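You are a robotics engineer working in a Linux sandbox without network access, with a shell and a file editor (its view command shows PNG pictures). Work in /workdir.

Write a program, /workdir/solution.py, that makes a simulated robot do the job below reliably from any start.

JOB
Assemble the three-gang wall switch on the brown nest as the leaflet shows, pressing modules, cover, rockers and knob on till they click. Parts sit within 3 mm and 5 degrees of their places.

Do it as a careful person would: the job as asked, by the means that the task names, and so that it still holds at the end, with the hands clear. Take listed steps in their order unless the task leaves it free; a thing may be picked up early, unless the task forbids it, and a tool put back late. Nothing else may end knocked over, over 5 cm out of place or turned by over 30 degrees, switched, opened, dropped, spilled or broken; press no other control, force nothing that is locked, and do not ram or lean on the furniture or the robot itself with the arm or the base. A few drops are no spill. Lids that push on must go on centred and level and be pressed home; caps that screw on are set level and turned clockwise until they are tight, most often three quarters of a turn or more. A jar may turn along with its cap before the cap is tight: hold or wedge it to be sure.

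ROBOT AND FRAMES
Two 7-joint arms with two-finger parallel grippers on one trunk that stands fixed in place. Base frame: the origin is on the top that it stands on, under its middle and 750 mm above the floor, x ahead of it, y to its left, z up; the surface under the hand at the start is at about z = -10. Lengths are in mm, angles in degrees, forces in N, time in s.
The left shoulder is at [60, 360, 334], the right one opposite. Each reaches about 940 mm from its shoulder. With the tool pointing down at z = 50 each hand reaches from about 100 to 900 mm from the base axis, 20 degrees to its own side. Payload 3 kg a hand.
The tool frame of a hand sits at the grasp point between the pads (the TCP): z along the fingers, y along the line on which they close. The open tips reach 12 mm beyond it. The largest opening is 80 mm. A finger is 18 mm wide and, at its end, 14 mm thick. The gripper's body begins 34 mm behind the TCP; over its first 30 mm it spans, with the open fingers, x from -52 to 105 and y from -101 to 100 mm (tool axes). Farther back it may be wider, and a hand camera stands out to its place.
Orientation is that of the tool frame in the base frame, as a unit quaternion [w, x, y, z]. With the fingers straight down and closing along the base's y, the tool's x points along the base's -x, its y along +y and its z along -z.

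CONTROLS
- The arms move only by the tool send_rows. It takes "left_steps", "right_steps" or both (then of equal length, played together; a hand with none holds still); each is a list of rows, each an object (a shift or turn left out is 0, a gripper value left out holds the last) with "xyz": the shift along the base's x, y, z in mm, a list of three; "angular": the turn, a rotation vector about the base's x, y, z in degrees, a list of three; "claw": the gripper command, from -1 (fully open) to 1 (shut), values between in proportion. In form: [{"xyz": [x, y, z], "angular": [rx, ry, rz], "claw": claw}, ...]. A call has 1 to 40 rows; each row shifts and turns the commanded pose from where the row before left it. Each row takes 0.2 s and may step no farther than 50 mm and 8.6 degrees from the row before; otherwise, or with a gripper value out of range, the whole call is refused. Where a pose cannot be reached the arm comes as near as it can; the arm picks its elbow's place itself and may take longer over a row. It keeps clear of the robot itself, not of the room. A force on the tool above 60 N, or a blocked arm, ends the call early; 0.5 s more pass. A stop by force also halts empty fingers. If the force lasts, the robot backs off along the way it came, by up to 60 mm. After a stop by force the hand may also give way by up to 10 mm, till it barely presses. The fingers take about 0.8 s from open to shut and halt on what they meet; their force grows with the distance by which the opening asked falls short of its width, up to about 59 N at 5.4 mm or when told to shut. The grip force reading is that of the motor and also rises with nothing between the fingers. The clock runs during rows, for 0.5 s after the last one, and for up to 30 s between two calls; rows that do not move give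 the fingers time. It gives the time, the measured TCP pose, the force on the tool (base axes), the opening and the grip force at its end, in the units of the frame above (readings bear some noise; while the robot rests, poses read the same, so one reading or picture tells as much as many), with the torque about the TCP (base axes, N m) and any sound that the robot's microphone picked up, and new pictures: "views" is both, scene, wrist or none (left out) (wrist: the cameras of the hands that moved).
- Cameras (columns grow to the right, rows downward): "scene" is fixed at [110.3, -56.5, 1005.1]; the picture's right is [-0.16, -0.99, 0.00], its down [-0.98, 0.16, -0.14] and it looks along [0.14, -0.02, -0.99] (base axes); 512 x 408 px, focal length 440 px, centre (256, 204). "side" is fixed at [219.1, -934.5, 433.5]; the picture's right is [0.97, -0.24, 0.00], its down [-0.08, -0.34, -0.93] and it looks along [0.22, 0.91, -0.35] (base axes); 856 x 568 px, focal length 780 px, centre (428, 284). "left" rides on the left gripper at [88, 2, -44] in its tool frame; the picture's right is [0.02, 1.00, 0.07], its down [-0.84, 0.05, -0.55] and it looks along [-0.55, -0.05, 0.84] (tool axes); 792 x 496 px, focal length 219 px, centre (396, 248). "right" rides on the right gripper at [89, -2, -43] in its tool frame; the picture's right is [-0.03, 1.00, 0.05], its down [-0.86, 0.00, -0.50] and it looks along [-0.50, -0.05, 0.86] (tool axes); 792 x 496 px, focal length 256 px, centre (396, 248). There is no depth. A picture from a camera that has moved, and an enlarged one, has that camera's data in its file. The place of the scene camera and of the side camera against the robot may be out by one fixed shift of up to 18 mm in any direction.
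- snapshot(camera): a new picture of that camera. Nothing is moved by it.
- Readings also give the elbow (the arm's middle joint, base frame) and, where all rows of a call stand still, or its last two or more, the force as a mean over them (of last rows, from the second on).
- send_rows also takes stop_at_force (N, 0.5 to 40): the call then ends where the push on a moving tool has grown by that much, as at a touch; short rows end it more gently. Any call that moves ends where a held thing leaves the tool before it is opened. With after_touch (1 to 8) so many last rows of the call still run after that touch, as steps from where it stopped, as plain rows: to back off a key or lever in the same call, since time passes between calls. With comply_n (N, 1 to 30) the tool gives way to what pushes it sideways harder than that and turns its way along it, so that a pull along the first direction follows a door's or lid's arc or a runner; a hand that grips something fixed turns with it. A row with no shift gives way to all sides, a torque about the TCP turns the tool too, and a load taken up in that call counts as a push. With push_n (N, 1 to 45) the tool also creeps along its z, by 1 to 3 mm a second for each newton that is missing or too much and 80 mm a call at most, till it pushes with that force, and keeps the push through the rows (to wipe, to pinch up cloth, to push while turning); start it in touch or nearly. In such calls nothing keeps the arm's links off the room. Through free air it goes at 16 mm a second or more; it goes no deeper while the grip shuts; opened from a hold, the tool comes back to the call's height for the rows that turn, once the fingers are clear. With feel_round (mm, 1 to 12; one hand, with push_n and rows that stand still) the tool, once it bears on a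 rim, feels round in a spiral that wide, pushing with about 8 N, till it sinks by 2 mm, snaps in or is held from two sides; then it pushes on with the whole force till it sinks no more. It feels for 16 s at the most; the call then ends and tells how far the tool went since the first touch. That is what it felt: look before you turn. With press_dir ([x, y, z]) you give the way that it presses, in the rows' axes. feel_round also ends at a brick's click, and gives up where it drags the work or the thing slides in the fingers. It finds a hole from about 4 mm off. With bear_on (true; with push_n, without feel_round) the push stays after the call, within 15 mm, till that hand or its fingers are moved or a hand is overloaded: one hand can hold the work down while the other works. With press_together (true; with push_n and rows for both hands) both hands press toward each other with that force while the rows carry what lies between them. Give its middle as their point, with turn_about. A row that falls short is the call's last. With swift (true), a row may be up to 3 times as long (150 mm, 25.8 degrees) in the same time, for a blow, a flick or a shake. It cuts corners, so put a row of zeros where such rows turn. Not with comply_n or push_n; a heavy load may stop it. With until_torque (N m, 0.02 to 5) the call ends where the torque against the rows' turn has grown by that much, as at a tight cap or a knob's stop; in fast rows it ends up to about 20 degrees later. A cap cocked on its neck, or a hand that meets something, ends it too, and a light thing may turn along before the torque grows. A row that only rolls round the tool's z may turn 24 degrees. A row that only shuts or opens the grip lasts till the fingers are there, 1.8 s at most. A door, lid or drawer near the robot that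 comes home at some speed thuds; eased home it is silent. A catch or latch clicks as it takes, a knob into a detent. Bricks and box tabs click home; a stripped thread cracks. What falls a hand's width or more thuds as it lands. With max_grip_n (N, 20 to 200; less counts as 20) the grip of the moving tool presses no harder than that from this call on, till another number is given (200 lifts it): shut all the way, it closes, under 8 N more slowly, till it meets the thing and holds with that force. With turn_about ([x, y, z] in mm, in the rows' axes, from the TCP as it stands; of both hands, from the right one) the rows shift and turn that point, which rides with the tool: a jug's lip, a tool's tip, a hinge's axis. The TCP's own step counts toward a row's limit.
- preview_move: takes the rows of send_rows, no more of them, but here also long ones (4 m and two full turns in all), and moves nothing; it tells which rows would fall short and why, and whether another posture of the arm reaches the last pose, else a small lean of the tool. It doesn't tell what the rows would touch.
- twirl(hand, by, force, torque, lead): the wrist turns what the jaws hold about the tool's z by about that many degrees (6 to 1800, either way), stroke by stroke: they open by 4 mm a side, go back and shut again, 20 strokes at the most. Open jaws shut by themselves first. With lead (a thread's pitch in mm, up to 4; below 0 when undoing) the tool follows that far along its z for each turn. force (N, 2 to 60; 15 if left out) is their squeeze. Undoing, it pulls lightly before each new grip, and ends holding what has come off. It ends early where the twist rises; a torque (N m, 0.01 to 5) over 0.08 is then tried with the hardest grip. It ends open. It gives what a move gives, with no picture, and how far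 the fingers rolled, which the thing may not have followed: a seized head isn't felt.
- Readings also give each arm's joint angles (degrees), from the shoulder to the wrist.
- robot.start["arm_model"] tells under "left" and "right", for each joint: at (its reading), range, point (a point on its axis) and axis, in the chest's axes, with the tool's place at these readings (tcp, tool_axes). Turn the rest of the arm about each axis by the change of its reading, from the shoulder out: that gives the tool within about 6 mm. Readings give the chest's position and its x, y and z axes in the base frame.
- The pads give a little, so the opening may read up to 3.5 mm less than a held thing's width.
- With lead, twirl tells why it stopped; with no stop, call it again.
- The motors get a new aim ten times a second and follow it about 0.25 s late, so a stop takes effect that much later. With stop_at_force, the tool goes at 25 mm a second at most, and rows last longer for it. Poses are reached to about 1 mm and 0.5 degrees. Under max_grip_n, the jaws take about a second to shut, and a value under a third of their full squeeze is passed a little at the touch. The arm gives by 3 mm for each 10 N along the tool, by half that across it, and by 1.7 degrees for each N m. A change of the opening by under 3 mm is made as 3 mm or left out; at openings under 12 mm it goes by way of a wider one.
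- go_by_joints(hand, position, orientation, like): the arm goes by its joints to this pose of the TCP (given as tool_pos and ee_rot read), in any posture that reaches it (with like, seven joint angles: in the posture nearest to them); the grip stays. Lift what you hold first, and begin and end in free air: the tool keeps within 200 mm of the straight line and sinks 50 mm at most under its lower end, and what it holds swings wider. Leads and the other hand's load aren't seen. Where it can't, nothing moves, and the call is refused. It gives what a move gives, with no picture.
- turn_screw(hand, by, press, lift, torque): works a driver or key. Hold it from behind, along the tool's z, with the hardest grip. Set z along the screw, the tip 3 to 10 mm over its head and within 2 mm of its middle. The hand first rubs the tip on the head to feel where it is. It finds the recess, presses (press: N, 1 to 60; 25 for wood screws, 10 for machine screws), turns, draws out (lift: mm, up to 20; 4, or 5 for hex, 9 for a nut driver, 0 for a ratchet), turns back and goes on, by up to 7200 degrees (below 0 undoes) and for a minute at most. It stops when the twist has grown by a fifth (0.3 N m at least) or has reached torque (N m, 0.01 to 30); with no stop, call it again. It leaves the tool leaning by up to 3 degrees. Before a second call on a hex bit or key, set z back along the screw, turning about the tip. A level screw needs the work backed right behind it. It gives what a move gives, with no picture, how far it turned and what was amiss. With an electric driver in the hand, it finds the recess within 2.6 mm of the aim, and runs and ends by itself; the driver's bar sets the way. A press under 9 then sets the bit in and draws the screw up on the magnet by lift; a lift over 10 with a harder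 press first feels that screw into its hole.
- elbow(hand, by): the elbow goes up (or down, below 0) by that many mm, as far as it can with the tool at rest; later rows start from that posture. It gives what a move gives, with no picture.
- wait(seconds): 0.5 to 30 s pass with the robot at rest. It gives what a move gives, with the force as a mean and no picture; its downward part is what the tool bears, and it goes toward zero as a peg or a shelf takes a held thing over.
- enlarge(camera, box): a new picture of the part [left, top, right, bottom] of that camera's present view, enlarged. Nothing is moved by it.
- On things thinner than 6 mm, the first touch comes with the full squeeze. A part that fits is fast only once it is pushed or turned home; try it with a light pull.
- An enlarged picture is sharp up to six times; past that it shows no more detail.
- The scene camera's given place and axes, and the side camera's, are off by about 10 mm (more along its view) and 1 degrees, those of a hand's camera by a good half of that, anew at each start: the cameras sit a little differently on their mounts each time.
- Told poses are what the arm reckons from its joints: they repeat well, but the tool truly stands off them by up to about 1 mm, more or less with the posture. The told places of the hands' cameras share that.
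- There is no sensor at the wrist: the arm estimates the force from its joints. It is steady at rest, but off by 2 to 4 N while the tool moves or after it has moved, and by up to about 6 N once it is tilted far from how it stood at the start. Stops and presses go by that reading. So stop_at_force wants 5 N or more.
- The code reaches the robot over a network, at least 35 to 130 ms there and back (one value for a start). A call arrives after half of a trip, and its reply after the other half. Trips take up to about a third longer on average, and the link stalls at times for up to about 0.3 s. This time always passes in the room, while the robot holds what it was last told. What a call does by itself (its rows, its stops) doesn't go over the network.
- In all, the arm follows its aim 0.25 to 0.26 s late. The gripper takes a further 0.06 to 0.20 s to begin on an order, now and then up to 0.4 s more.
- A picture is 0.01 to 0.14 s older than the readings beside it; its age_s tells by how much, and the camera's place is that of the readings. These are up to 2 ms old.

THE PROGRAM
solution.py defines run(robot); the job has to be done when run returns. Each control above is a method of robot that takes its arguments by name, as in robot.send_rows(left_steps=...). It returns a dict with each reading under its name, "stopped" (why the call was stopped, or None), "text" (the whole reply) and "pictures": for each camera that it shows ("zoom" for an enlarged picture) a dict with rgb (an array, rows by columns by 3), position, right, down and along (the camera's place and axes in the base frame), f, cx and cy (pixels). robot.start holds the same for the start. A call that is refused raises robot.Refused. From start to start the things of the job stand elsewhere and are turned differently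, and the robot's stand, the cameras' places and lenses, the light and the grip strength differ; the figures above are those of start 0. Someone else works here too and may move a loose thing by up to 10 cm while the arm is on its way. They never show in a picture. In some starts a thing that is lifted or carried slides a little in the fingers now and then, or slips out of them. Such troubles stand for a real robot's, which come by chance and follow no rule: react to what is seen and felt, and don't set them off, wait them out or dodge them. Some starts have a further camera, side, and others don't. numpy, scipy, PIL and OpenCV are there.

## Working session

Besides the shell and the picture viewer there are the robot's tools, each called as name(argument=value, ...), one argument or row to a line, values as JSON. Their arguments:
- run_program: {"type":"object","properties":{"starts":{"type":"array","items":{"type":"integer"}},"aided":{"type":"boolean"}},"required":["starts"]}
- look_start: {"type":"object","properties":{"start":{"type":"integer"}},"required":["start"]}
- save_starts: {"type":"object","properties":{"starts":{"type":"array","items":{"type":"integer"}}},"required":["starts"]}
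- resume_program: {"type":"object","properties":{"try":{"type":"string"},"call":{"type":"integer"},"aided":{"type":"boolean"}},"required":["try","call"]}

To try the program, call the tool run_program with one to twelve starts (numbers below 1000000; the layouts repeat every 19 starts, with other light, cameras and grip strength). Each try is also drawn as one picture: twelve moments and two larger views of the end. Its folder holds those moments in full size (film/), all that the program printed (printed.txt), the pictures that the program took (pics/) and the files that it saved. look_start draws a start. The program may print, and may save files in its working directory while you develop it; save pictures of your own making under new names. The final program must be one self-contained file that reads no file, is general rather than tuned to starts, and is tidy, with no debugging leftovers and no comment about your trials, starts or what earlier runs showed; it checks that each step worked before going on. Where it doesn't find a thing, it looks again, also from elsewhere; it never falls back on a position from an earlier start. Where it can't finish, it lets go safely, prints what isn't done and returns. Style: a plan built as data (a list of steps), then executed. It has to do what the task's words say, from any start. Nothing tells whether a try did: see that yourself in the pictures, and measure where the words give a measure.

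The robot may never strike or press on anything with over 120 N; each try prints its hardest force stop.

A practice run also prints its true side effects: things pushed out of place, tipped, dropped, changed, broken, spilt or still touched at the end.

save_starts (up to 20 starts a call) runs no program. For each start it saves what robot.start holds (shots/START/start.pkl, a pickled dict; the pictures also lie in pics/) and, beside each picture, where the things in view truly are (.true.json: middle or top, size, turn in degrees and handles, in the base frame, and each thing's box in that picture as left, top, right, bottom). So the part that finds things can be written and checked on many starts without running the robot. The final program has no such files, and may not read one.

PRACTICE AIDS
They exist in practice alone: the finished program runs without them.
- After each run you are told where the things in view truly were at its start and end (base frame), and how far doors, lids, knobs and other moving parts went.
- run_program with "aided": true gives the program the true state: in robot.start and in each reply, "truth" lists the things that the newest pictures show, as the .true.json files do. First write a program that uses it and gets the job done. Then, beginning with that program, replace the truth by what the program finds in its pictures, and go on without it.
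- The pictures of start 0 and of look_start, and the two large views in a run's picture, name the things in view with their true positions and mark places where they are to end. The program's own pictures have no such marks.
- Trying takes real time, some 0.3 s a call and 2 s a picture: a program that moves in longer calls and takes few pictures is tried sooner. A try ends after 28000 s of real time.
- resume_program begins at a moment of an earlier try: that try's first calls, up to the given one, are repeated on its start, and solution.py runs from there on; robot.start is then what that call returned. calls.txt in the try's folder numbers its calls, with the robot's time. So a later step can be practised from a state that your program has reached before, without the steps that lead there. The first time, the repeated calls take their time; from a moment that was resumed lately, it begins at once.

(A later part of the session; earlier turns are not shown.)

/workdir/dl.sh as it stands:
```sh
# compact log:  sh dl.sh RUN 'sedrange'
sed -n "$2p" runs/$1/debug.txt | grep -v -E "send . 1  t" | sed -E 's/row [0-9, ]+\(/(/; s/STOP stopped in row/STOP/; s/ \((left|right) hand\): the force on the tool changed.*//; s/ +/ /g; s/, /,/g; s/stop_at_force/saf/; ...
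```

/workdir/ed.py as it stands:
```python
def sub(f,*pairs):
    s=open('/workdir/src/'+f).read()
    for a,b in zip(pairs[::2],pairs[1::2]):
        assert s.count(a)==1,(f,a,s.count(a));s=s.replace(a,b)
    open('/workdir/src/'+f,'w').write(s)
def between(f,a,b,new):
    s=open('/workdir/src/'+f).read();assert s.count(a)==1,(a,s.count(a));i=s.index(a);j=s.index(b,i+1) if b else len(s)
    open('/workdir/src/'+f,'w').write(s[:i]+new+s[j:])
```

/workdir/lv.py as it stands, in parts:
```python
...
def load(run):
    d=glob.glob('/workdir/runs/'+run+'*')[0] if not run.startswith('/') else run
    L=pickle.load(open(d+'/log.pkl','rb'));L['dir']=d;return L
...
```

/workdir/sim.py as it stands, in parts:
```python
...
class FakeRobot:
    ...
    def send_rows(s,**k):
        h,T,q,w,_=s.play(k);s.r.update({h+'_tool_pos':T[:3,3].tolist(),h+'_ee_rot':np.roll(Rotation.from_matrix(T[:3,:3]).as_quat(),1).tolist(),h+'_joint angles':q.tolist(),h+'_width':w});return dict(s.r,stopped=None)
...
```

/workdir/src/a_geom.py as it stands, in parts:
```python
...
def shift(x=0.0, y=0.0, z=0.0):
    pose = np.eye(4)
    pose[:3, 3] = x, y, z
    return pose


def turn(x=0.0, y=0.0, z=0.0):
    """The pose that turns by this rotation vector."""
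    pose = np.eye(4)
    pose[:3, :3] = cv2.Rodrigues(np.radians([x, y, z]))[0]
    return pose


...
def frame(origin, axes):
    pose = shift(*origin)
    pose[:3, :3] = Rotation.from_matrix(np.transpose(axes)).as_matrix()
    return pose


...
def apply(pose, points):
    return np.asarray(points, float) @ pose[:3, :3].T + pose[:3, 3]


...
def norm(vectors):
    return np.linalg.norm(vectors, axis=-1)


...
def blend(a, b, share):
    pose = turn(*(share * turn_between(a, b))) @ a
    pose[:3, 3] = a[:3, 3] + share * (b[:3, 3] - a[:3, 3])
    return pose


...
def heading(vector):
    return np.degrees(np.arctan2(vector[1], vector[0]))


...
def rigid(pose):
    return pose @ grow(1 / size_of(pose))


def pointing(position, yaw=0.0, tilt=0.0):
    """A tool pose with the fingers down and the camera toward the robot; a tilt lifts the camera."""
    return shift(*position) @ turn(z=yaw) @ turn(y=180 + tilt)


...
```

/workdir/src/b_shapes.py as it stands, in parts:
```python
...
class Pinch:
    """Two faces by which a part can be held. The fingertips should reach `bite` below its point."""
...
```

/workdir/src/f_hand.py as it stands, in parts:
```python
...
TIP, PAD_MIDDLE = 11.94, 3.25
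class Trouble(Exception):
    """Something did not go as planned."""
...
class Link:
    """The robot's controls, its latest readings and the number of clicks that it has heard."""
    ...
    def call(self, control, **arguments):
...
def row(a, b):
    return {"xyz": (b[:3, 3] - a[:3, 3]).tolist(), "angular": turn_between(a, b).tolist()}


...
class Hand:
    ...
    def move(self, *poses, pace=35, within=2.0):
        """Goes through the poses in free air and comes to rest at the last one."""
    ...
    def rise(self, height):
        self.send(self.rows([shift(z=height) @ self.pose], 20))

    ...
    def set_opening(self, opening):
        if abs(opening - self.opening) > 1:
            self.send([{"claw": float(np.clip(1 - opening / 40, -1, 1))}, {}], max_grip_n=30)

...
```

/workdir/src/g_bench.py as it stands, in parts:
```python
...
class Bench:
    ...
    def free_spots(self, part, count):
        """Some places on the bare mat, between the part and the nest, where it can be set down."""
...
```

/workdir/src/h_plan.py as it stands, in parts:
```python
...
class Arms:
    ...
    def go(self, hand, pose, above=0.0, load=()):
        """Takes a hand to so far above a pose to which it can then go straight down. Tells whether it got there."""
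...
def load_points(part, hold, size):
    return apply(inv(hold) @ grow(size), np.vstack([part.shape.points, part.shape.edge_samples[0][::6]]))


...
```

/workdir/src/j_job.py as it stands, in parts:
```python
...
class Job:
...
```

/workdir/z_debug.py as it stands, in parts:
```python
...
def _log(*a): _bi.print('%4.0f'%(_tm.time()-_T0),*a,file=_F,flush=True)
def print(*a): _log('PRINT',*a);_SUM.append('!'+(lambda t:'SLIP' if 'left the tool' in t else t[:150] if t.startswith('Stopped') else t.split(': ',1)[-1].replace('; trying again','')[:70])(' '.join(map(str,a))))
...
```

```bash
cd /workdir && grep -n -E " 31[0-9]\.| 32[0-2]\." runs/049_start21/calls.txt | cut -c1-200 | head -20; grep -B14 "snap.*STOP" runs/049_start21/debug.txt | cut -c1-110; grep -n "pushes\|Push(" src/b_shapes.py | cut -c1-200; sed -n '/^def module/,/^def cover/p;/^def dimmer/,/^$/p' src/b_shapes.py | head -50
```

```text
276:276 311.2 s send_rows
277:277 312.6 s send_rows
278:278 314.0 s send_rows
279:279 315.4 s send_rows
280:280 316.7 s send_rows
281:281 318.1 s send_rows
282:282 319.5 s send_rows
283:283 320.9 s send_rows
284:284 322.1 s send_rows
285:285 322.2 s enlarge
 248     send r 4  t301 [304.3, 6.4, 64.7] F [-0.4, 0.2, 0.3] w 14.4   
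 248     send r 4  t303 [304.3, 6.6, 62.5] F [-0.7, 0.1, 0.3] w 14.4   
 249     send r 4  t304 [303.9, 6.3, 60.4] F [-0.4, 1.0, 0.9] w 14.4   
 249     send r 4  t306 [304.2, 6.5, 59.0] F [-1.5, 0.6, -0.1] w 14.4   
 250     send r 4  t307 [304.3, 6.6, 58.1] F [-1.0, 0.7, 0.4] w 14.4   
 251     send r 4  t308 [304.3, 6.6, 58.1] F [-1.9, -0.7, 5.5] w 14.4   
 252     send r 4  t310 [304.3, 6.5, 58.1] F [-1.8, 0.9, 7.3] w 14.4   
 253     send r 4  t311 [304.4, 6.1, 57.7] F [-2.4, -1.0, 11.8] w 14.4   
 254     send r 4  t313 [304.4, 6.1, 57.6] F [-3.1, -1.2, 14.8] w 14.4   
 255     send r 4  t314 [304.6, 6.1, 57.5] F [-4.3, -2.8, 20.4] w 14.4   
 256     send r 4  t315 [304.7, 6.2, 57.1] F [-4.0, -3.3, 22.3] w 14.4   
 257     send r 4  t317 [304.7, 6.1, 57.0] F [-1.7, -2.6, 24.5] w 14.4   
 258     send r 4  t318 [304.6, 6.2, 56.4] F [-2.3, -3.2, 27.6] w 14.4   
 259     send r 4  t320 [304.6, 6.2, 56.3] F [-3.3, -4.8, 33.0] w 14.4   
 260     send r 4  t321 [304.6, 5.9, 52.1] F [-0.5, 0.9, -0.6] w 14.4  snap STOP stopped in row 4 (right hand)
137:    pushes: tuple = ()
173:    def module(name, shape, badge, top, width, rests, pushes):
177:        return Thing(name, shape, badge, rests, pinches, pushes, drop=11.5)
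183:                     (Push(0, 14), Push(90, 0)), drop=6, leans=(28, 40))
185:    on_switch = (Push(0, 10), Push(90, 0), Push(90, 0, 4.5))
197:              (Push(0, 54), Push(90, 72)), drop=11, leans=(68, 74)),
199:              (Push(0, 52, 14),), drop=0.5, folds=1, levels=(0, STAND_TOP), leeway=(4, 4, 3, 0, 0, 10, 0)),
201:               (Push(0, 15), Push(90, 11))),
206:              (Push(0, 0), Push(90, 0)), drop=3, folds=12, leans=(28, 40)),
def module_solids(colour):
    return [Convex(outline(17.6, 38.45, -18.2) + block(21.2, 42.8, -13.2, 0), colour),
            Convex(block(22.35, 47.8, 0, 1.7), colour)]


def switch_shape(colour):
    head = Convex(block(18.9, 39.95, 1.7, 7.35) + outline(17, 37.8, 8.75), colour)
    marks = [Convex(block(8, 8, 8.2, 8.8, at=(0, y)), "orange") for y in (-10, 10)]
    return Shape(module_solids(colour) + [head] + marks)


def dimmer_shape():
def dimmer_shape():
    return Shape(module_solids("blue") + [Convex(block(22.3, 47.8, 1.7, 9.3), "white"),
    return Shape(module_solids("blue") + [Convex(block(22.3, 47.8, 1.7, 9.3), "white"),
                                          Convex(rod(6, 9.3, 17.6) + circle(3.6, 19.8), "steel")])
                                          Convex(rod(6, 9.3, 17.6) + circle(3.6, 19.8), "steel")])



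def rocker_shape(colour):
    halves = [Convex([[x, side * y, z] for x in (-11.25, 11.25)
                      for y, z in ((-4, 0.3), (-4, 6.8), (0, 0), (23.9, 0), (23.9, 8.85))], colour)
              for side in (-1, 1)]
    return Shape(halves + [Convex(block(9.7, 2.5, 6.8, 7.35), "amber")], [Convex(block(19.5, 40.6, 0, 5))])


def knob_shape():
    rings = [(21.1, 0)] + [(18.1 + 3 * np.cos(a), 12.5 + 1.5 * np.sin(a)) for a in np.linspace(0, np.pi / 2, 5)]
    body = Convex([point for diameter, z in rings for point in circle(diameter, z, steps=24)], "white")
    return Shape([body, Convex(rod(15.1, 13, 14.05, steps=24), "tan")], [Convex(rod(6.4, 0, 9))])


def cover_shape():
```

```bash
cd /workdir && cat > solution.py <<'E'
def run(robot):
    for i in range(8):
        r=robot.send_rows(right_steps=[{"xyz":[0,0,-0.1]}]*5)
        print(r['right_tool_pos'],r['right_ft_force'],r.get('heard'),r['stopped'])
        if r.get('heard') or r['stopped']: break
    robot.send_rows(right_steps=[{"xyz":[0,0,15]}]*3)
E
```

```text
(no output)
```

resume_program(
  try="049_start21",
  call=282,
  aided=true,
)

```text
start 21: the program ran to its end; ended at 324 s after 3 calls; force stops 1, the hardest at 85 N; side effects: none; picture: runs/050_start21/film.png
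truly, at the start (base frame, mm): grid frame middle [235.0, 166.0, 7.0], turned -95.0 degrees; light switch module middle [464.0, -96.0, 4.0], turned -48.0 degrees; dimmer module middle [440.0, -320.0, 4.0], turned 154.0 degrees; heater switch module middle [383.0, -50.0, 4.0], turned 165.0 degrees; cover frame middle [375.0, 156.0, -2.0], turned 9.0 degrees; white rocker middle [220.0, -210.0, -3.0], turned 159.0 degrees; red rocker middle [160.0, -57.0, -3.0], turned 92.0 degrees; dimmer knob middle [204.0, -92.0, 0.0], turned 69.0 degrees; boxed wall switch middle [650.0, -406.0, 88.0], turned -41.0 degrees; boxed wall switch middle [651.0, -405.0, 50.0], turned -44.0 degrees; boxed wall switch middle [652.0, -403.0, 12.0], turned -47.0 degrees; switch leaflet middle [601.0, 22.0, 117.0], turned -87.0 degrees; switch bench bin middle [533.0, 394.0, 23.0], turned -43.0 degrees; strip bench bin middle [874.0, -354.0, 23.0], turned 71.0 degrees
truly, at the end (base frame, mm): grid frame middle [304.0, 5.0, 28.0], turned -88.0 degrees; light switch module middle [464.0, -96.0, 4.0], turned -48.0 degrees; dimmer module middle [304.0, 5.0, 31.0], turned -88.0 degrees; heater switch module middle [383.0, -50.0, 4.0], turned 165.0 degrees; cover frame middle [375.0, 156.0, -2.0], turned 9.0 degrees; white rocker middle [220.0, -210.0, -3.0], turned 159.0 degrees; red rocker middle [160.0, -57.0, -3.0], turned 92.0 degrees; dimmer knob middle [204.0, -92.0, 0.0], turned 69.0 degrees; switch leaflet middle [601.0, 22.0, 117.0], turned -87.0 degrees
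[304.7, 6.1, 55.9] [-3.2, -4.7, 32.7] None None
[304.5, 5.7, 51.8] [-0.8, 0.3, -0.6] snap stopped in row 5 (right hand): the force on the tool passed its limit at 85 N (the readings are from after the stop); the commanded pose is now the measured one
```

```bash
cd /workdir && sed -n 1,60p src/a_geom.py && grep -n "^FINGER\|^KNUCKLE\|^PALM" -A3 src/b_shapes.py | head -20
```

```text
"""Assembles the three-gang wall switch on its nest, as the leaflet shows.

Lengths are in mm, angles in degrees, forces in N. A pose is a 4 x 4 matrix.
"""
import itertools
from contextlib import suppress
from dataclasses import dataclass, replace
from functools import cache, cached_property

import cv2
import numpy as np
from scipy import ndimage
from scipy.spatial import ConvexHull
from scipy.spatial.transform import Rotation

# ----------------------------------------------------------------------------------------------
# Poses and solids
# ----------------------------------------------------------------------------------------------


def shift(x=0.0, y=0.0, z=0.0):
    pose = np.eye(4)
    pose[:3, 3] = x, y, z
    return pose


def turn(x=0.0, y=0.0, z=0.0):
    """The pose that turns by this rotation vector."""
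    pose = np.eye(4)
    pose[:3, :3] = cv2.Rodrigues(np.radians([x, y, z]))[0]
    return pose


def grow(factor):
    return np.diag([factor, factor, factor, 1.0])


def frame(origin, axes):
    pose = shift(*origin)
    pose[:3, :3] = Rotation.from_matrix(np.transpose(axes)).as_matrix()
    return pose


inv = np.linalg.inv


def apply(pose, points):
    return np.asarray(points, float) @ pose[:3, :3].T + pose[:3, 3]


def apply_each(poses, points):
    return points @ poses[:, :3, :3].transpose(0, 2, 1) + poses[:, None, :3, 3]


def norm(vectors):
    return np.linalg.norm(vectors, axis=-1)


def turn_between(a, b):
    """The rotation vector, in base axes, that turns pose a into pose b."""
95:FINGER = finger_shape()
96:KNUCKLE = Shape([box((-11, 11), (2, 27), (-37, -24))])
97:PALM_BOXES = (((-20, 20), (-101, 101), (-45, -34)), ((-30, 30), (-102, 102), (-100, -45)),
98-              ((-52, -26), (-13, 13), (-92, -48)))
99:PALM = Shape([box(*spans) for spans in PALM_BOXES])
100-CAMERA_BOXES = (((72, 105), (-20, 20), (-87, -55)), ((35, 66), (-7, 7), (-110, -79)))
101-HAND_POINTS = np.vstack([*map(skin, PALM_BOXES + CAMERA_BOXES), *(circle(96, z) for z in range(-260, -99, 32))])
102-EASEL = Shape([Convex(outline(424, 196, 0, at=(0, 96)) + outline(424, 8, 5, at=(0, 3))
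```

```bash
cd /workdir && cat > x_snap.py <<'E'
def run(robot):
    link=Link(robot);r=link.readings
    def pose(): return frame(r['right_tool_pos'], Rotation.from_quat(np.roll(r['right_ee_rot'], -1)).as_matrix().T)
    def send(rows): return link.call('send_rows',right_steps=rows)
    P=pose();tip=apply(P,[0,0,TIP])
    send([{"xyz":[0,0,7]}]*3+[{}])
    R=P@turn(y=TILT);e=min([(8.7,0,TIP),(-8.7,0,TIP)],key=lambda p:apply(R,p)[2])
    R=shift(*(tip+[0,0,4]-apply(R,e)))@R
    for k in range(3):
        a=pose();n=1 if k else int(abs(TILT)/6)+1;send([row(a,blend(a,R,1/n))]*n+[{}])
    print(r['right_joint angles'],P[:3,0].round(2))
    for i in range(14):
        q=send([{"xyz":[0,0,-0.4]}]*4)
        if q['right_ft_force'][2]>25 or q.get('heard'): print(q['right_tool_pos'],q['right_ft_force'],q.get('heard'))
        if q.get('heard') or q['stopped']: break
    send([{"xyz":[0,0,15]}]*3)
E
(cat src/[a-f]*.py x_snap.py; echo "TILT=12") > solution.py
```

```text
(no output)
```

resume_program(
  try="049_start21",
  call=282,
  aided=true,
)

```text
start 21: the program ran to its end; ended at 345 s after 19 calls; force stops 0; side effects: the hand isn't clear of ms dimmer; picture: runs/051_start21/film.png
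truly, at the start (base frame, mm): grid frame middle [235.0, 166.0, 7.0], turned -95.0 degrees; light switch module middle [464.0, -96.0, 4.0], turned -48.0 degrees; dimmer module middle [440.0, -320.0, 4.0], turned 154.0 degrees; heater switch module middle [383.0, -50.0, 4.0], turned 165.0 degrees; cover frame middle [375.0, 156.0, -2.0], turned 9.0 degrees; white rocker middle [220.0, -210.0, -3.0], turned 159.0 degrees; red rocker middle [160.0, -57.0, -3.0], turned 92.0 degrees; dimmer knob middle [204.0, -92.0, 0.0], turned 69.0 degrees; boxed wall switch middle [650.0, -406.0, 88.0], turned -41.0 degrees; boxed wall switch middle [651.0, -405.0, 50.0], turned -44.0 degrees; boxed wall switch middle [652.0, -403.0, 12.0], turned -47.0 degrees; switch leaflet middle [601.0, 22.0, 117.0], turned -87.0 degrees; switch bench bin middle [533.0, 394.0, 23.0], turned -43.0 degrees; strip bench bin middle [874.0, -354.0, 23.0], turned 71.0 degrees
truly, at the end (base frame, mm): grid frame middle [304.0, 4.0, 28.0], turned -88.0 degrees; light switch module middle [464.0, -96.0, 4.0], turned -48.0 degrees; dimmer module middle [304.0, 4.0, 37.0], turned -88.0 degrees; heater switch module middle [383.0, -50.0, 4.0], turned 165.0 degrees; cover frame middle [375.0, 156.0, -2.0], turned 9.0 degrees; white rocker middle [220.0, -210.0, -3.0], turned 159.0 degrees; red rocker middle [160.0, -57.0, -3.0], turned 92.0 degrees; dimmer knob middle [204.0, -92.0, 0.0], turned 69.0 degrees; switch leaflet middle [601.0, 22.0, 117.0], turned -87.0 degrees
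[63.3, 17.5, -5.9, 142.2, -10.8, 30.5, -24.8] [ 0.04 -1.   -0.  ]
[305.2, 1.9, 58.6] [-3.5, -5.8, 27.6] None
[305.4, 2.1, 58.4] [-4.2, -6.8, 30.4] None
[305.7, 2.4, 57.7] [-5.1, -7.9, 34.8] None
[305.7, 2.5, 57.6] [-6.1, -9.6, 38.7] None
[305.8, 2.5, 57.5] [-7.3, -11.5, 44.3] None
[305.9, 2.6, 57.3] [-7.8, -12.5, 47.2] None
[306.0, 2.6, 57.2] [-8.5, -12.1, 51.9] None
```

```bash
cd /workdir && python3 - <<'E'
import re,glob
for d in sorted(glob.glob('runs/0[2-4]*/debug.txt')):
    L=open(d).read().split('\n');n=0;q=''
    for i,l in enumerate(L):
        m=re.search(r' q (\[.*?\])',l)
        if m:q=re.sub(' +',' ',m.group(1))
        if ' snap' in l and 'send' in l:
            n+=1
            if n>3: break
            g=lambda s:[list(map(float,x.split(','))) for x in re.findall(r'\[([-\d., ]+)\]',s) if ',' in x]
            try:(p0,f0),(p1,f1)=g(L[i-1])[:2],g(l)[:2]
            except: continue
            if f0[2]>=29: print(d[5:16],n,l.split()[2],re.search(r' w ([\d.]+)',l).group(1),f0,'->',f1[2],'jump %.1f'%(p0[2]-p1[2]),q,(re.search(r'limit at (\d+)',l) or [0,''])[1])
E
```

```text
023_start5/ 1 l 14.4 [-4.6, 5.8, 46.5] -> 22.3 jump 10.9 [ 27 19 26 138 -19 26 -21] 
025_start0/ 2 r 10.1 [-3.3, -3.3, 31.1] -> 22.3 jump 4.1 [ 61 7 -17 158 9 15 -60] 
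026_start3/ 1 l 14.0 [-4.7, 5.0, 37.0] -> 31.1 jump 3.9 [ 22 16 26 146 -18 22 -25] 
026_start3/ 2 l 8.8 [-4.6, 8.0, 39.3] -> 31.2 jump 4.1 [ 41 17 10 143 -9 20 -30] 
030_start3/ 2 r 10.0 [-5.7, -4.6, 37.6] -> 32.8 jump 3.8 [ 50 -2 0 146 0 36 -41] 
030_start3/ 3 r 10.0 [-5.3, -5.9, 36.0] -> 5.8 jump 3.4 [ 51 3 3 140 0 37 -37] 60
033_start3/ 2 r 10.4 [-4.4, -4.3, 31.4] -> 24.5 jump 4.3 [ 50 -2 0 146 0 36 -41] 
033_start8/ 2 l 8.8 [-4.2, 4.1, 29.0] -> 21.8 jump 3.9 [ 56 1 -3 136 0 43 -34] 
033_start8/ 3 r 9.2 [-4.6, -3.9, 32.0] -> 25.8 jump 3.4 [ 49 0 2 142 0 38 -42] 
035_start5/ 1 r 13.2 [-2.3, -4.8, 31.3] -> 26.6 jump 4.1 [ 48 -8 0 150 0 38 -42] 
035_start8/ 1 r 14.0 [-3.7, -2.5, 30.7] -> 24.1 jump 4.0 [ 46 -4 3 145 0 39 -44] 
035_start8/ 2 l 8.4 [-3.2, 3.9, 34.1] -> 27.4 jump 4.1 [ 56 -1 -2 135 0 46 -34] 
036_start13 1 r 14.9 [-2.7, -4.6, 30.0] -> 2.0 jump 4.1 [ 53 -5 -2 146 0 38 -39] 60
036_start13 2 r 9.7 [-2.7, -4.8, 30.0] -> 21.4 jump 4.1 [ -14 9 60 150 -16 27 -210] 
036_start13 3 r 9.5 [-0.7, -5.1, 33.9] -> 28.1 jump 4.2 [ 47 -2 5 143 0 39 -38] 
038_start15 2 l 10.4 [-3.8, 6.1, 34.3] -> 31.1 jump 2.7 [ 58 -8 3 151 1 37 -28] 
044_start18 1 r 14.4 [-4.8, -2.5, 29.6] -> 18.6 jump 3.7 [ 9 -20 34 160 19 38 -63] 
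044_start18 3 r 10.5 [-5.0, -1.9, 31.6] -> 22.8 jump 4.3 [ 41 -14 2 158 1 36 -48] 
046_start40 2 l 9.2 [-2.6, 3.7, 31.1] -> 24.9 jump 4.0 [ 53 -4 4 146 0 38 -31] 
046_start46 2 l 9.0 [-4.7, 5.1, 31.8] -> 22.8 jump 3.7 [ 57 3 -4 137 0 40 -34] 
046_start48 1 r 14.0 [-3.1, -4.0, 32.5] -> 31.2 jump 2.3 [ 68 -12 -23 160 -9 31 -34] 
046_start48 2 r 10.2 [-3.1, -3.7, 35.3] -> 22.2 jump 4.0 [ -64 19 99 161 -42 28 -194] 
046_start48 3 r 10.0 [-5.1, -4.4, 32.9] -> 24.1 jump 3.2 [ 44 -13 5 156 2 37 -40] 
049_start21 1 r 14.4 [-3.3, -4.8, 33.0] -> -0.6 jump 4.2 [ 57 8 -1 149 0 22 -36] 80
049_start21 2 l 9.4 [-4.0, 2.5, 32.2] -> 22.9 jump 4.2 [ 60 13 -3 147 1 21 -31] 
049_start21 3 r 10.5 [-4.5, -5.8, 36.6] -> 31.7 jump 3.8 [ 60 14 -2 145 1 21 -35] 
```

```bash
cd /workdir && cat > z_toss.py <<'E'


# ---- practice harness: lets parts fall from a tilted hand till they lie on another face
_TOSS={};_pick=Job.pick;_RNG=[]
def _pick2(j,part,move):
    up=rigid(part.pose)[2,2];_pick(j,part,move);h=j.arms.active
    if not _RNG: _RNG.append(np.random.default_rng(int(abs(j.bench.table)*1000)+_SEED))
    g=_RNG[0];n=_TOSS.get(part.name,0)
    if up<-0.5: n=_TOSS[part.name]=99
    if n>=_WHICH.get(part.name,0): return
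    _TOSS[part.name]=n+1;spot=j.bench.free_spots(part,1)[0];ok=False
    for yaw in (0,30,-30,60,-60):
        goal=pointing((*spot,j.bench.table+g.uniform(90,150)),yaw,g.uniform(60,85))
        with suppress(Trouble): ok=j.arms.go(h,goal,0,[load_points(part,j.load.hold,j.bench.size)])
        if ok: break
    _log('TOSS',part.name,ok);_SUM.append('TOSS')
    with suppress(Trouble): h.set_opening(h.opening+30);h.rise(25);h.move(pointing(h.pose[:3,3],heading(h.pose[:3,1])-90,0));h.set_opening(0)
    raise Trouble('dropped')
Job.pick=_pick2
_WHICH={'cover frame':4,'red rocker':3,'white rocker':1,'knob':1};_SEED=0
E
grep -n "def pointing" -A6 src/a_geom.py; sed -n '/^def make_things/,$p' src/b_shapes.py; cat src/*.py z_debug.py z_toss.py > solution.py; python3 -c "import solution"
```

```text
89:def pointing(position, yaw=0.0, tilt=0.0):
90-    """A tool pose with the fingers down and the camera toward the robot; a tilt lifts the camera."""
91-    return shift(*position) @ turn(z=yaw) @ turn(y=180 + tilt)
92-
93-
94-def lattice(*axes):
95-    return np.stack(np.meshgrid(*axes, indexing="ij"), -1)
def make_things():
    x, y, z = np.eye(3)
    faces = ((0, 0), (0, 87), (0, 180), (87, 0))

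    def module(name, shape, badge, top, width, rests, pushes):
        pinches = (Pinch((0, 0, 4), y, 47.7, 11),
                   *(Pinch((0, along, 6), x, width, 3.5, 1 + abs(along) / 4) for along in (0, -13, 13)),
                   *(Pinch((0, side * 13, (top - 18.2) / 2), z, top + 18.2, 9, 2) for side in (-1, 1)))
        return Thing(name, shape, badge, rests, pinches, pushes, drop=11.5)

    def rocker(colour):
        pinches = (Pinch((0, 0, 4.4), y, 47.8, 3.4),
                   *(Pinch((0, along, 4.4), x, 22.5, 3.4, 1 + abs(along) / 4) for along in (0, -14, 14, -21, 21)))
        return Thing(f"{colour} rocker", rocker_shape(colour), (colour,), faces, pinches,
                     (Push(0, 14), Push(90, 0)), drop=6, leans=(28, 40))

    on_switch = (Push(0, 10), Push(90, 0), Push(90, 0, 4.5))
    grid_pinches = (Pinch((0, 0, 2.4), x, 24.25, 8),
                    *(Pinch((0, side * 30.8, 2.4), y, 18.1, 8, 3) for side in (-1, 1)))
    cover_pinches = (*(Pinch((along, side * 33.7, 8), y, 18.6, 2, abs(along) / 7)
                       for side in (-1, 1) for along in (0, -20, 20)),
                     *(Pinch((side * 38.8, 0, 8), x, 8.4, 2, 0.5) for side in (-1, 1)))
    knob_pinches = (*(Pinch((0, 0, 7), turn(z=yaw)[:3, 1], 21.05, 5.5) for yaw in range(0, 180, 30)),
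                    *(Pinch(apply(turn(z=yaw), (off, 0, 11)), turn(z=yaw)[:3, 1], 21.05, 4, 2 * off, (56,))
                      for off in (7, 9) for yaw in range(0, 360, 4)))
    things = (
        Thing("nest", nest_shape(), ("steel", "brown"), folds=1, leeway=(4, 4, 0, 0, 0, 10, 7)),
        Thing("cover frame", cover_shape(), ("tan",), faces[::2], cover_pinches,
              (Push(0, 54), Push(90, 72)), drop=11, leans=(68, 74)),
        Thing("grid frame", grid_shape(), ("grey", "steel"), faces[:1], grid_pinches,
              (Push(0, 52, 14),), drop=0.5, folds=1, levels=(0, STAND_TOP), leeway=(4, 4, 3, 0, 0, 10, 0)),
        module("dimmer module", dimmer_shape(), ("blue", "white"), 9.3, 22.3, faces + ((0, 135),),
               (Push(0, 15), Push(90, 11))),
        module("heater module", switch_shape("orange"), ("orange",), 8.75, 18.9, faces, on_switch),
        module("light module", switch_shape("black"), ("black", "grey"), 8.75, 18.9, faces, on_switch),
        rocker("red"),
        Thing("knob", knob_shape(), ("tan", "white"), faces[:3], knob_pinches,
              (Push(0, 0), Push(90, 0)), drop=3, folds=12, leans=(28, 40)),
        rocker("white"),
    )
    return {thing.name: thing for thing in things}
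```

run_program(
  starts=[52,2,7],
  aided=true,
)

```text
start 52: the program ran to its end; ended at 1501 s after 1162 calls; force stops 0; side effects: none; picture: runs/052_start52/film.png
truly, at the start (base frame, mm): grid frame middle [252.0, -121.0, 13.0], turned -96.0 degrees; light switch module middle [212.0, -237.0, 9.0], turned -31.0 degrees; dimmer module middle [365.0, -656.0, 9.0], turned -161.0 degrees; heater switch module middle [151.0, -248.0, 9.0], turned -72.0 degrees; cover frame middle [113.0, -145.0, 4.0], turned 3.0 degrees; white rocker middle [117.0, -494.0, 3.0], turned -118.0 degrees; red rocker middle [162.0, -645.0, 3.0], turned -83.0 degrees; dimmer knob middle [159.0, -398.0, 5.0], turned 67.0 degrees; switch bench bin middle [614.0, 93.0, 28.0], turned -73.0 degrees; switch bench bin middle [632.0, 299.0, 28.0], turned -96.0 degrees
truly, at the end (base frame, mm): grid frame middle [294.0, -296.0, 34.0], turned -96.0 degrees; light switch module middle [296.0, -274.0, 32.0], turned -96.0 degrees; dimmer module middle [294.0, -296.0, 38.0], turned 84.0 degrees; heater switch module middle [291.0, -318.0, 32.0], turned -96.0 degrees; cover frame middle [294.0, -296.0, 38.0], turned 84.0 degrees; white rocker middle [296.0, -274.0, 45.0], turned 84.0 degrees; red rocker middle [291.0, -318.0, 45.0], turned 84.0 degrees; dimmer knob middle [150.0, -388.0, 5.0], turned 54.0 degrees; boxed wall switch middle [528.0, -678.0, 97.0], turned -120.0 degrees; boxed wall switch middle [530.0, -679.0, 58.0], turned -123.0 degrees; switch leaflet middle [440.0, -354.0, 128.0], turned -105.0 degrees
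ldh wkr table -2.1 size 0.968 grid:L dimm:R~x2 dimm:L snap12 nogo heat:L~x2 heat:L snap13 ligh:L~x2 ligh:L snap26 cove:L TOSS !dropped cove:L TOSS !dropped cove:L TOSS !dropped cove:L TOSS !dropped cove:L snap35 red :R~ TOSS thud-2 !dropped red :R~x2 red :L snap35 whit:R~ TOSS !dropped whit:L snap33 !no hand can grip it where it lies !the fingers closed to 0 mm instead of 20 noswing nogo !no hand can grip it where it liesx21 !Stopped because the knob could not be fitted. Not fitted: knob. | 1230 s

start 2: the program ran to its end; ended at 1259 s after 958 calls; force stops 0; side effects: none; picture: runs/052_start2/film.png
truly, at the start (base frame, mm): grid frame middle [235.0, 166.0, 7.0], turned -95.0 degrees; light switch module middle [464.0, -96.0, 4.0], turned -48.0 degrees; dimmer module middle [440.0, -320.0, 4.0], turned 154.0 degrees; heater switch module middle [383.0, -50.0, 4.0], turned 165.0 degrees; cover frame middle [375.0, 156.0, -2.0], turned 9.0 degrees; white rocker middle [220.0, -210.0, -3.0], turned 159.0 degrees; red rocker middle [160.0, -57.0, -3.0], turned 92.0 degrees; dimmer knob middle [204.0, -92.0, 0.0], turned 69.0 degrees; switch leaflet middle [601.0, 22.0, 117.0], turned -87.0 degrees; boxed wall switch middle [650.0, -406.0, 88.0], turned -41.0 degrees; switch bench bin middle [533.0, 394.0, 23.0], turned -43.0 degrees; boxed wall switch middle [651.0, -405.0, 50.0], turned -44.0 degrees; boxed wall switch middle [652.0, -403.0, 12.0], turned -47.0 degrees; strip leaflet middle [932.0, 72.0, 117.0], turned 89.0 degrees; strip bench bin middle [874.0, -354.0, 23.0], turned 71.0 degrees
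truly, at the end (base frame, mm): grid frame middle [304.0, 5.0, 28.0], turned -88.0 degrees; light switch module middle [304.0, 28.0, 26.0], turned 92.0 degrees; dimmer module middle [304.0, 5.0, 32.0], turned 92.0 degrees; heater switch module middle [305.0, -17.0, 26.0], turned -88.0 degrees; cover frame middle [304.0, 5.0, 32.0], turned 92.0 degrees; white rocker middle [304.0, 28.0, 40.0], turned 92.0 degrees; red rocker middle [305.0, -17.0, 40.0], turned -88.0 degrees; dimmer knob middle [304.0, 5.0, 48.0], turned -121.0 degrees
ldh wkr table -6.9 size 0.968 grid:R dimm:R snap17 heat:L snap15 !it is not where it was ligh:L~ ligh:R snap21 cove:R TOSS thud-2 !dropped cove:R TOSS !dropped cove:R TOSS !dropped cove:R TOSS !dropped cove:R snap4 red :L TOSS thud3 !dropped red :L~x2 red :L snap6 !it is not where it was whit:L TOSS thud2 !dropped whit:L snap2 knob:L TOSS !dropped knob:L~ !SLIP knob:L~ knob:L snap31 | 1067 s

start 7: the program ran to its end; ended at 1270 s after 966 calls; force stops 0; side effects: none; picture: runs/052_start7/film.png
truly, at the start (base frame, mm): grid frame middle [284.0, 61.0, 13.0], turned -96.0 degrees; light switch module middle [420.0, -28.0, 9.0], turned 10.0 degrees; dimmer module middle [331.0, -298.0, 9.0], turned -157.0 degrees; heater switch module middle [220.0, -386.0, 9.0], turned -112.0 degrees; cover frame middle [416.0, 76.0, 4.0], turned -65.0 degrees; white rocker middle [238.0, -259.0, 3.0], turned -86.0 degrees; red rocker middle [296.0, -445.0, 3.0], turned 115.0 degrees; dimmer knob middle [151.0, -204.0, 5.0], turned 14.0 degrees; boxed wall switch middle [564.0, -558.0, 91.0], turned -145.0 degrees; boxed wall switch middle [565.0, -560.0, 54.0], turned -148.0 degrees; switch leaflet middle [615.0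, -137.0, 140.0], turned -94.0 degrees; boxed wall switch middle [566.0, -561.0, 17.0], turned -151.0 degrees
truly, at the end (base frame, mm): grid frame middle [326.0, -115.0, 34.0], turned -96.0 degrees; light switch module middle [328.0, -93.0, 32.0], turned 84.0 degrees; dimmer module middle [326.0, -115.0, 38.0], turned 84.0 degrees; heater switch module middle [324.0, -137.0, 32.0], turned -96.0 degrees; cover frame middle [326.0, -115.0, 38.0], turned 84.0 degrees; white rocker middle [328.0, -93.0, 45.0], turned -96.0 degrees; red rocker middle [324.0, -137.0, 45.0], turned -96.0 degrees; dimmer knob middle [326.0, -115.0, 54.0], turned -32.0 degrees; boxed wall switch middle [564.0, -558.0, 91.0], turned -145.0 degrees
ldh wkr table -1.1 size 0.959 grid:R dimm:R snap16 heat:R~ heat:L snap18 ligh:R snap15 cove:R TOSS !dropped cove:R TOSS !dropped cove:R TOSS !dropped cove:R nogox3 TOSS thud2 !dropped cove:R snap29 red :R TOSS !dropped !stopped in row 4 (right hand): the arm was blocked (arm near the robot nogo red :R~ !SLIP red :L~x2 red :L snap38 nogo whit:L TOSS thud0 !dropped whit:L snap24 nogox2 knob:L TOSS thud2 !dropped !the fingers closed to 0 mm instead of 20x2 !it is not where it was knob:R~x2 knob:R snap2 | 1009 s
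```

```bash
cd /workdir && sh dl.sh 052_start52 '/DONE white/,$' 230 | head -40; grep -n "ARM_PLATE\|ARM_BASE =" -A2 src/b_shapes.py
```

```text
1026 DONE white rocker
1028 l 3 t1272 [295.8,-270.6,123.4] F [1.3,-0.6,-1.5] w 13.7 
1028 go_b l 0 t1274 [395.8,-175.7,197.3] F [0.3,0.0,-1.0] w 13.7 q [ 41 25 20 105 -16 54 -8] 
1029 go_b l 0 t1275 [461.3,-56.7,261.7] F [1.2,-0.6,0.4] w 13.7 q [ 30 12 20 114 -16 60 1] 
1030 go_b l 0 t1278 [478.4,200.9,353.1] F [1.0,-0.4,-0.5] w 13.7 q [ 6 -14 21 130 -17 73 19] 
1031 go_b l 0 t1280 [424.0,475.1,373.9] F [0.3,-1.5,0.3] w 13.7 q [-25 -28 12 140 -8 73 4] 
1031 go_b l 0 t1282 [249.6,618.9,380.0] F [1.4,-1.7,-1.9] w 13.7 q [-56 -44 2 151 1 73 -10] 
1032 l 2 t1283 [250.7,621.1,379.7] F [0.7,-1.9,-1.2] w 13.7 
1033 go_b r 0 t1285 [309.0,-490.5,238.2] F [0.4,-0.5,0.0] w 0.0 q [-11 -27 -19 157 -4 72 -3] 
1034 go_b r 0 t1287 [247.5,-382.4,136.2] F [2.6,-0.8,-2.3] w 0.0 q [ 32 -10 -38 163 -9 71 3] 
1034 r 2 t1288 [248.8,-381.8,136.3] F [0.7,-0.1,-2.1] w 0.0 
1036 recognise knob v124 0.91 fit#384 q0.97 [ 158.8 -398.3 -2.1] yaw23.8 tilt0.0 d [-0.1 0.4 0. ]
1036 CONFIRM knob 0.91 [ 158.8 -398.3 -2.1] yaw23.8 tilt0.0 -> [ 158.8 -398.3 -2.1] yaw23.8 tilt0.0
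1036 PRINT knob: no hand can grip it where it lies; trying again
1083 go_b r 0 t1320 [166.6,-405.9,111.7] F [2.0,0.4,-1.9] w 0.0 q [ -9 -4 -27 170 6 69 4] 
1083 r 3 t1322 [167.1,-407.0,56.6] F [0.0,1.0,-1.3] w 0.0 
1083 MOVE knob right seat cost 26.4 w20 take [ 167. -406.3 18.4] yaw-44 tilt56 put [ 290.8 -284.6 67.1] yaw-254 tilt56
1084 r 2 t1323 [167.0,-407.0,56.6] F [0.0,0.9,-1.3] w 26.1 
1085 <genexpr> knob v125 0.91 fit#385 q0.96 [ 159.1 -398.2 -1.9] yaw23.7 tilt0.0 d [0.3 0.2 0.2]
1085 <genexpr> knob v125 0.92
1085 r 2 t1324 [167.3,-405.5,29.5] F [1.2,0.7,0.8] w 26.1 
1086 r 3 saf: 7 t1326 [167.5,-405.7,19.2] F [0.2,-0.4,-0.7] w 26.1 
1087 r 2 t1327 [167.4,-405.7,19.2] F [0.2,-0.5,-0.7] w 0.0 
1087 PRINT knob: the fingers closed to 0 mm instead of 20; trying again
1087 r 2 t1328 [167.3,-406.3,19.1] F [1.1,0.3,0.0] w 2.0 
1087 r 2 t1329 [167.4,-405.3,38.7] F [1.1,-0.5,-2.4] w 2.0 
1133 r 2 t1360 [167.3,-405.7,57.1] F [0.1,-0.1,-1.4] w 2.0 
1133 go_b r 0 t1361 [167.4,-405.7,57.0] F [0.1,-0.1,-1.4] w 2.0 q [ -7 13 -24 167 17 59 -5] 
1133 preview right hand would fall short: (row 1: the arm would meet the robots body; short by 18.0 mm and 0.0 degrees; another posture of the arm reaches the last pose)
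1134 r 6 t1362 [167.5,-405.7,58.8] F [0.8,1.2,-2.3] w 2.0 
1134 NOSWING right [ -5 -11 -33 170 2 75 8] [ -5 0 -30 169 9 66 2]
1134 NOGO right [ 167.3 -406.1 18.6] yaw-44 tilt56
1134 r 2 t1363 [167.3,-405.8,62.3] F [1.3,-0.9,-2.8] w 2.0 
1135 go_b r 0 t1365 [229.7,-397.5,136.9] F [-1.4,-1.2,-0.6] w 2.0 q [ 41 -17 -52 166 -18 72 8] 
1135 r 2 t1366 [229.7,-397.5,137.0] F [-1.3,-1.0,-0.3] w 2.0 
1137 recognise knob v127 0.91 fit#389 q0.96 [ 149.8 -388. -2.1] yaw0.1 tilt0.0 d [ 0.3 -0.2 0. ]
1137 CONFIRM knob 0.91 [ 149.8 -388. -2.1] yaw0.1 tilt0.0 -> [ 149.8 -388. -2.1] yaw0.1 tilt0.0
1138 go_b r 0 t1368 [220.7,-387.4,137.0] F [0.4,-0.6,-1.6] w 2.0 q [ 56 -30 -71 166 -28 77 20] 
1138 r 2 t1369 [220.1,-387.4,136.9] F [0.1,-2.2,-1.0] w 2.0 
1140 recognise knob v129 0.91 fit#390 q0.96 [ 149.7 -388.1 -2.1] yaw12.4 tilt0.0 d [-0.1 -0.2 0. ]
104:ARM_PLATE = Shape([Convex(block(258, 196, -25, 0, at=(-31, 0)), "grey")])
105:ARM_BASE = Shape([Convex(rod(130, -25, 400)),
106-                  Convex(circle(146, 0) + outline(60, 185, 0, at=(-125, 0)) + circle(130, 140)
107-                         + outline(60, 120, 100, at=(-125, 0)))])
```

```bash
cd /workdir && grep -E " (127[0-2]|128[5-9]|132[0-4])\.[0-9] s" runs/052_start52/calls.txt | tr '\n' ';'; cat > x_prev.py <<'E'
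import re
def run(robot):
    link=Link(robot);r=link.readings
    def pose(): return frame(r['right_tool_pos'], Rotation.from_quat(np.roll(r['right_ee_rot'], -1)).as_matrix().T)
    B=np.array([60,-360.]);K=np.array([159,-398.3]);u=(K-B)/norm(K-B);F=open('prev.txt','w')
    for w in (27,0):
      link.call('send_rows',right_steps=[{'claw':1-w/40},{}])
      for tilt in (20,35,45,56,65):
        out=[]
        for yaw in (-81,-61,-41,-21,-1,19,39):
            A=pointing((*(B+170*u),17),yaw,tilt);C=pointing((*(B+85*u),17),yaw,tilt)
            P=pose();n=12
            rows=[row(P,blend(P,A,1/n))]*n+[row(A,blend(A,C,1/28))]*28
            t=link.call('preview_move',right_steps=rows)['text'];print(w,tilt,yaw,t,file=F)
            m=re.search(r'rows? (\d+)[^:]*: ([^;]*); short by ([\d.]+)',t)
            out.append('ok' if not m else '%.0f%s'%(170-85*(int(m.group(1))-12)/28,m.group(2)[-4:]))
        print(w,tilt,*out)
E
cat src/[a-f]*.py x_prev.py > solution.py
```

```text
985 1270.0 s send_rows;986 1270.0 s enlarge;987 1272.1 s send_rows;995 1285.2 s go_by_joints;996 1287.2 s go_by_joints;997 1287.2 s preview_move;998 1288.2 s send_rows;999 1288.2 s snapshot;1000 1288.5 s enlarge;1001 1320.3 s go_by_joints;1002 1320.4 s preview_move;1003 1321.5 s send_rows;1004 1322.7 s send_rows;1005 1322.7 s enlarge;1006 1324.0 s send_rows;1007 1324.7 s send_rows;
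```

resume_program(
  try="052_start52",
  call=998,
  aided=true,
)

```text
start 52: the program ran to its end; ended at 1292 s after 72 calls; force stops 0; side effects: ms red was dropped, not set down; picture: runs/053_start52/film.png
truly, at the start (base frame, mm): grid frame middle [252.0, -121.0, 13.0], turned -96.0 degrees; light switch module middle [212.0, -237.0, 9.0], turned -31.0 degrees; dimmer module middle [365.0, -656.0, 9.0], turned -161.0 degrees; heater switch module middle [151.0, -248.0, 9.0], turned -72.0 degrees; cover frame middle [113.0, -145.0, 4.0], turned 3.0 degrees; white rocker middle [117.0, -494.0, 3.0], turned -118.0 degrees; red rocker middle [162.0, -645.0, 3.0], turned -83.0 degrees; dimmer knob middle [159.0, -398.0, 5.0], turned 67.0 degrees; switch bench bin middle [614.0, 93.0, 28.0], turned -73.0 degrees; switch bench bin middle [632.0, 299.0, 28.0], turned -96.0 degrees
truly, at the end (base frame, mm): grid frame middle [294.0, -296.0, 34.0], turned -96.0 degrees; light switch module middle [296.0, -274.0, 32.0], turned -96.0 degrees; dimmer module middle [294.0, -296.0, 37.0], turned 84.0 degrees; heater switch module middle [292.0, -318.0, 32.0], turned -96.0 degrees; cover frame middle [220.0, 20.0, 4.0], turned 118.0 degrees; white rocker middle [202.0, 20.0, 10.0], turned 106.0 degrees; red rocker middle [321.0, -9.0, 3.0], turned 152.0 degrees; dimmer knob middle [159.0, -398.0, 5.0], turned 67.0 degrees; switch leaflet middle [440.0, -354.0, 128.0], turned -105.0 degrees; boxed wall switch middle [528.0, -678.0, 97.0], turned -120.0 degrees
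27 20 170der) 155der) 173body 173body 170body 134der) 173der)
27 35 149body 140body 146body 146body 146body 137body 161body
27 45 140body 128body 131body 128body 128body 124body 152body
27 56 131body 112body 109body 106body 109body 112body 146body
27 65 121body 97body 91body 91body 94body 103body 140body
0 20 170der) 155der) 173body 173body 170body 134der) 173der)
0 35 149body 140body 146body 146body 146body 137body 161body
0 45 140body 128body 131body 128body 128body 124body 152body
0 56 131body 112body 109body 106body 109body 112body 146body
0 65 121body 97body 91body 91body 94body 97body 140body
```

```bash
cd /workdir && cat > e1.py <<'E'
from ed import *
sub('b_shapes.py','''                    *(Pinch(apply(turn(z=yaw), (off, 0, 11)), turn(z=yaw)[:3, 1], 21.05, 4, 2 * off, (56,))
                      for off in (7, 9) for yaw in range(0, 360, 4)))''','''                    *(Pinch(apply(turn(z=yaw), (2.5, 0, 11)), turn(z=yaw)[:3, 1], 21.05, 3.5, 10, (58,))
                      for yaw in range(0, 360, 5)))''')
E
python3 e1.py; cat sim.py | head -50; sh dl.sh 052_start7 '/TOSS red/,/MOVE red/' 260 | head -24
```

```text
"""kinematic stand-in for planner tests"""
from dev import *
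import json
NAMES={'grid frame':'grid frame','light switch module':'light module','dimmer module':'dimmer module','heater switch module':'heater module','cover frame':'cover frame','white rocker':'white rocker','red rocker':'red rocker','dimmer knob':'knob'}
def truth(s):
    T={}
    for f in glob.glob(f'/workdir/shots/{s}/pics/*true*'):
        for t in json.load(open(f))['things'] or []: T[(t['name'],tuple(t['centre']))]=t
    return list(T.values())
class FakeRobot:
    class Refused(Exception): pass
    def __init__(s,start):
        s.start=start;s.r={k:v for k,v in start.items() if k!='pictures'};s.n=0
    def bind(s,hands): s.ch={h.side:h.chain for h in hands}
    def play(s,k):
        h='left' if 'left_steps' in k else 'right';T=toolpose(s.r,h);q=np.array([s.r[h+'_joint angles']],float);w=s.r[h+'_width'];worst=0
        for r in k[h+'_steps']:
            p=T[:3,3]+r.get('xyz',0);T=turn(*r.get('angular',(0,0,0)))@T;T[:3,3]=p
            if 'claw' in r: w=40*(1-r['claw'])
            n=s.ch[h].follow(q[0],T)
            if not n: worst=9
            else: q=n[0][None]
        return h,T,q[0],w,worst
    def preview_move(s,**k): s.n+=1;return dict(text='every row is in reach' if s.play(k)[4]<2 else 'no')
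    def go_by_joints(s,hand,position,orientation,like):
        s.hops+=1;s.r.update({hand+'_tool_pos':position,hand+'_ee_rot':orientation,hand+'_joint angles':like});return dict(s.r,stopped=None)
    hops=0
    def send_rows(s,**k):
        h,T,q,w,_=s.play(k);s.r.update({h+'_tool_pos':T[:3,3].tolist(),h+'_ee_rot':np.roll(Rotation.from_matrix(T[:3,:3]).as_quat(),1).tolist(),h+'_joint angles':q.tolist(),h+'_width':w});return dict(s.r,stopped=None)
def setup(n):
    st=pickle.load(open(f'/workdir/shots/{n}/start.pkl','rb'));rb=FakeRobot(st);job=Job(rb);rb.bind(job.arms.hands);b=job.bench
    T=truth(n);g={t['name']:t for t in T};gr=g['grid frame'];b.size=g['cover frame']['size'][0]/86;b.table=g['cover frame']['foot_top_z'][0]
    for k,v in NAMES.items():
        t=g[k];th=b.things[v];att=turn(z=t['yaw']+180)@turn(y=t['tilt'])@grow(b.size)
        th.pose=th.shape.resting(att,np.array(t['centre']),b.table+12*b.size*(v=='grid frame'));th.last_place=th.middle
    b.stand.pose=b.things['grid frame'].pose@shift(z=-12)
    b.nest.pose=shift(*gr['centre'][:2],b.table)@turn(z=gr['yaw'])@shift(171,61,0)@grow(b.size);b.nest.last_place=b.nest.middle
    lf=g['switch leaflet'];b.leaflet.pose=b.leaflet.shape.resting(turn(z=lf['yaw'])@grow(lf['size'][0]/420),np.array(lf['centre']),b.table+3)@shift(y=-20)
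    b.bare[:]=True
    for t in T:
        if t['name'] in('boxed wall switch','switch bench bin'): 
            H=np.zeros(MAP_PLACES.shape[:2],np.float32);raise_map(H,Shape([box(*[(-x/2-8,x/2+8) for x in t['size'][:2]],(0,135))]),shift(*t['centre'][:2],b.table)@turn(z=t['yaw']));b.bare&=H[::4,::4]<1
    b.map_ground()
    for h in job.arms.hands: h.move(pointing(h.shoulder+[340,0,46],0,0),h.parking)
    return job
def tp(T): c=coordinates(T);return '(%d,%d y%d t%d)'%(c[0],c[1],c[3],c[5])
def play(job,steps):
    b=job.bench;out=[]
    for step in steps:
        part=b.things[step.part];t0=time.time();o=[]
 547 TOSS red rocker True
 548 r 2 t695 [221.4,-107.2,94.5] F [-2.7,2.0,0.5] w 75.3 
 548 r 2 t696 [220.7,-107.5,119.1] F [-1.8,1.9,0.8] w 75.3 
 549 r 10 t699 [220.7,-107.1,119.4] F [-0.9,1.9,0.2] w 75.3 q [ 31 -16 34 173 24 21 42] 
 551 r 2 t702 [220.7,-107.0,119.3] F [-1.0,2.1,0.2] w 0.0 
 551 PRINT red rocker: dropped; trying again
 552 r 5 t704 [220.6,-107.1,134.4] F [-1.3,1.5,1.2] w 0.0 
 552 r 5 t706 [220.6,-107.1,134.4] F [-1.3,1.5,1.2] w 0.0 
 553 go_b r 0 t708 [255.7,-65.8,145.7] F [-1.2,2.4,0.6] w 0.0 q [ 34 4 21 143 2 63 4] 
 553 r 2 t709 [254.6,-65.7,146.7] F [-1.3,1.9,0.7] w 0.0 
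 556 recognise red rocker v90 0.70 fit#278 q0.74 [ 163.1 -109. 7.5] yaw-7.1 tilt180.0 d [-0.5 -0. 0.1]
 557 go_b r 0 t712 [180.3,-94.3,182.0] F [-0.7,1.4,-0.3] w 0.0 q [ 44 -20 19 161 15 58 9] 
 557 r 2 t713 [180.4,-94.2,182.0] F [-0.7,1.4,-0.3] w 0.0 
 559 recognise red rocker v91 0.76 fit#284 q0.78 [ 163.4 -109.1 7.5] yaw-187.1 tilt180.0 d [-0.3 -0.6 0.1]
 559 CONFIRM red rocker 0.70 [ 163.1 -109. 7.5] yaw-7.1 tilt180.0 -> [ 163.4 -109.1 7.5] yaw-187.1 tilt180.0
 570 go_b r 0 t724 [292.8,-21.1,286.7] F [-2.9,1.0,1.5] w 0.0 q [ 54 -15 -11 144 36 66 -53] 
 571 go_b r 0 t726 [472.4,-51.7,402.6] F [-2.3,1.8,0.7] w 0.0 q [ 63 -9 -42 126 56 74 -113] 
 572 go_b r 0 t729 [345.9,-72.0,136.2] F [0.3,0.9,0.2] w 0.0 q [ 104 4 -56 148 -10 41 -158] 
 572 REFUSED go_by_joints was refused: it found no way there; nothing moved
 573 go_b r 0 t730 [272.2,-68.0,88.8] F [-1.8,1.6,-1.3] w 0.0 q [ 127 10 -66 158 -44 26 -179] 
 573 REFUSED go_by_joints was refused: it found no way there; nothing moved
 573 go_b r 0 t732 [218.6,-78.2,68.9] F [-0.9,1.8,-1.6] w 0.0 q [ 138 13 -70 164 -59 19 -192] 
 574 REFUSED go_by_joints was refused: it found no way there; nothing moved
 574 REFUSED go_by_joints was refused: it found no way there; nothing moved
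```

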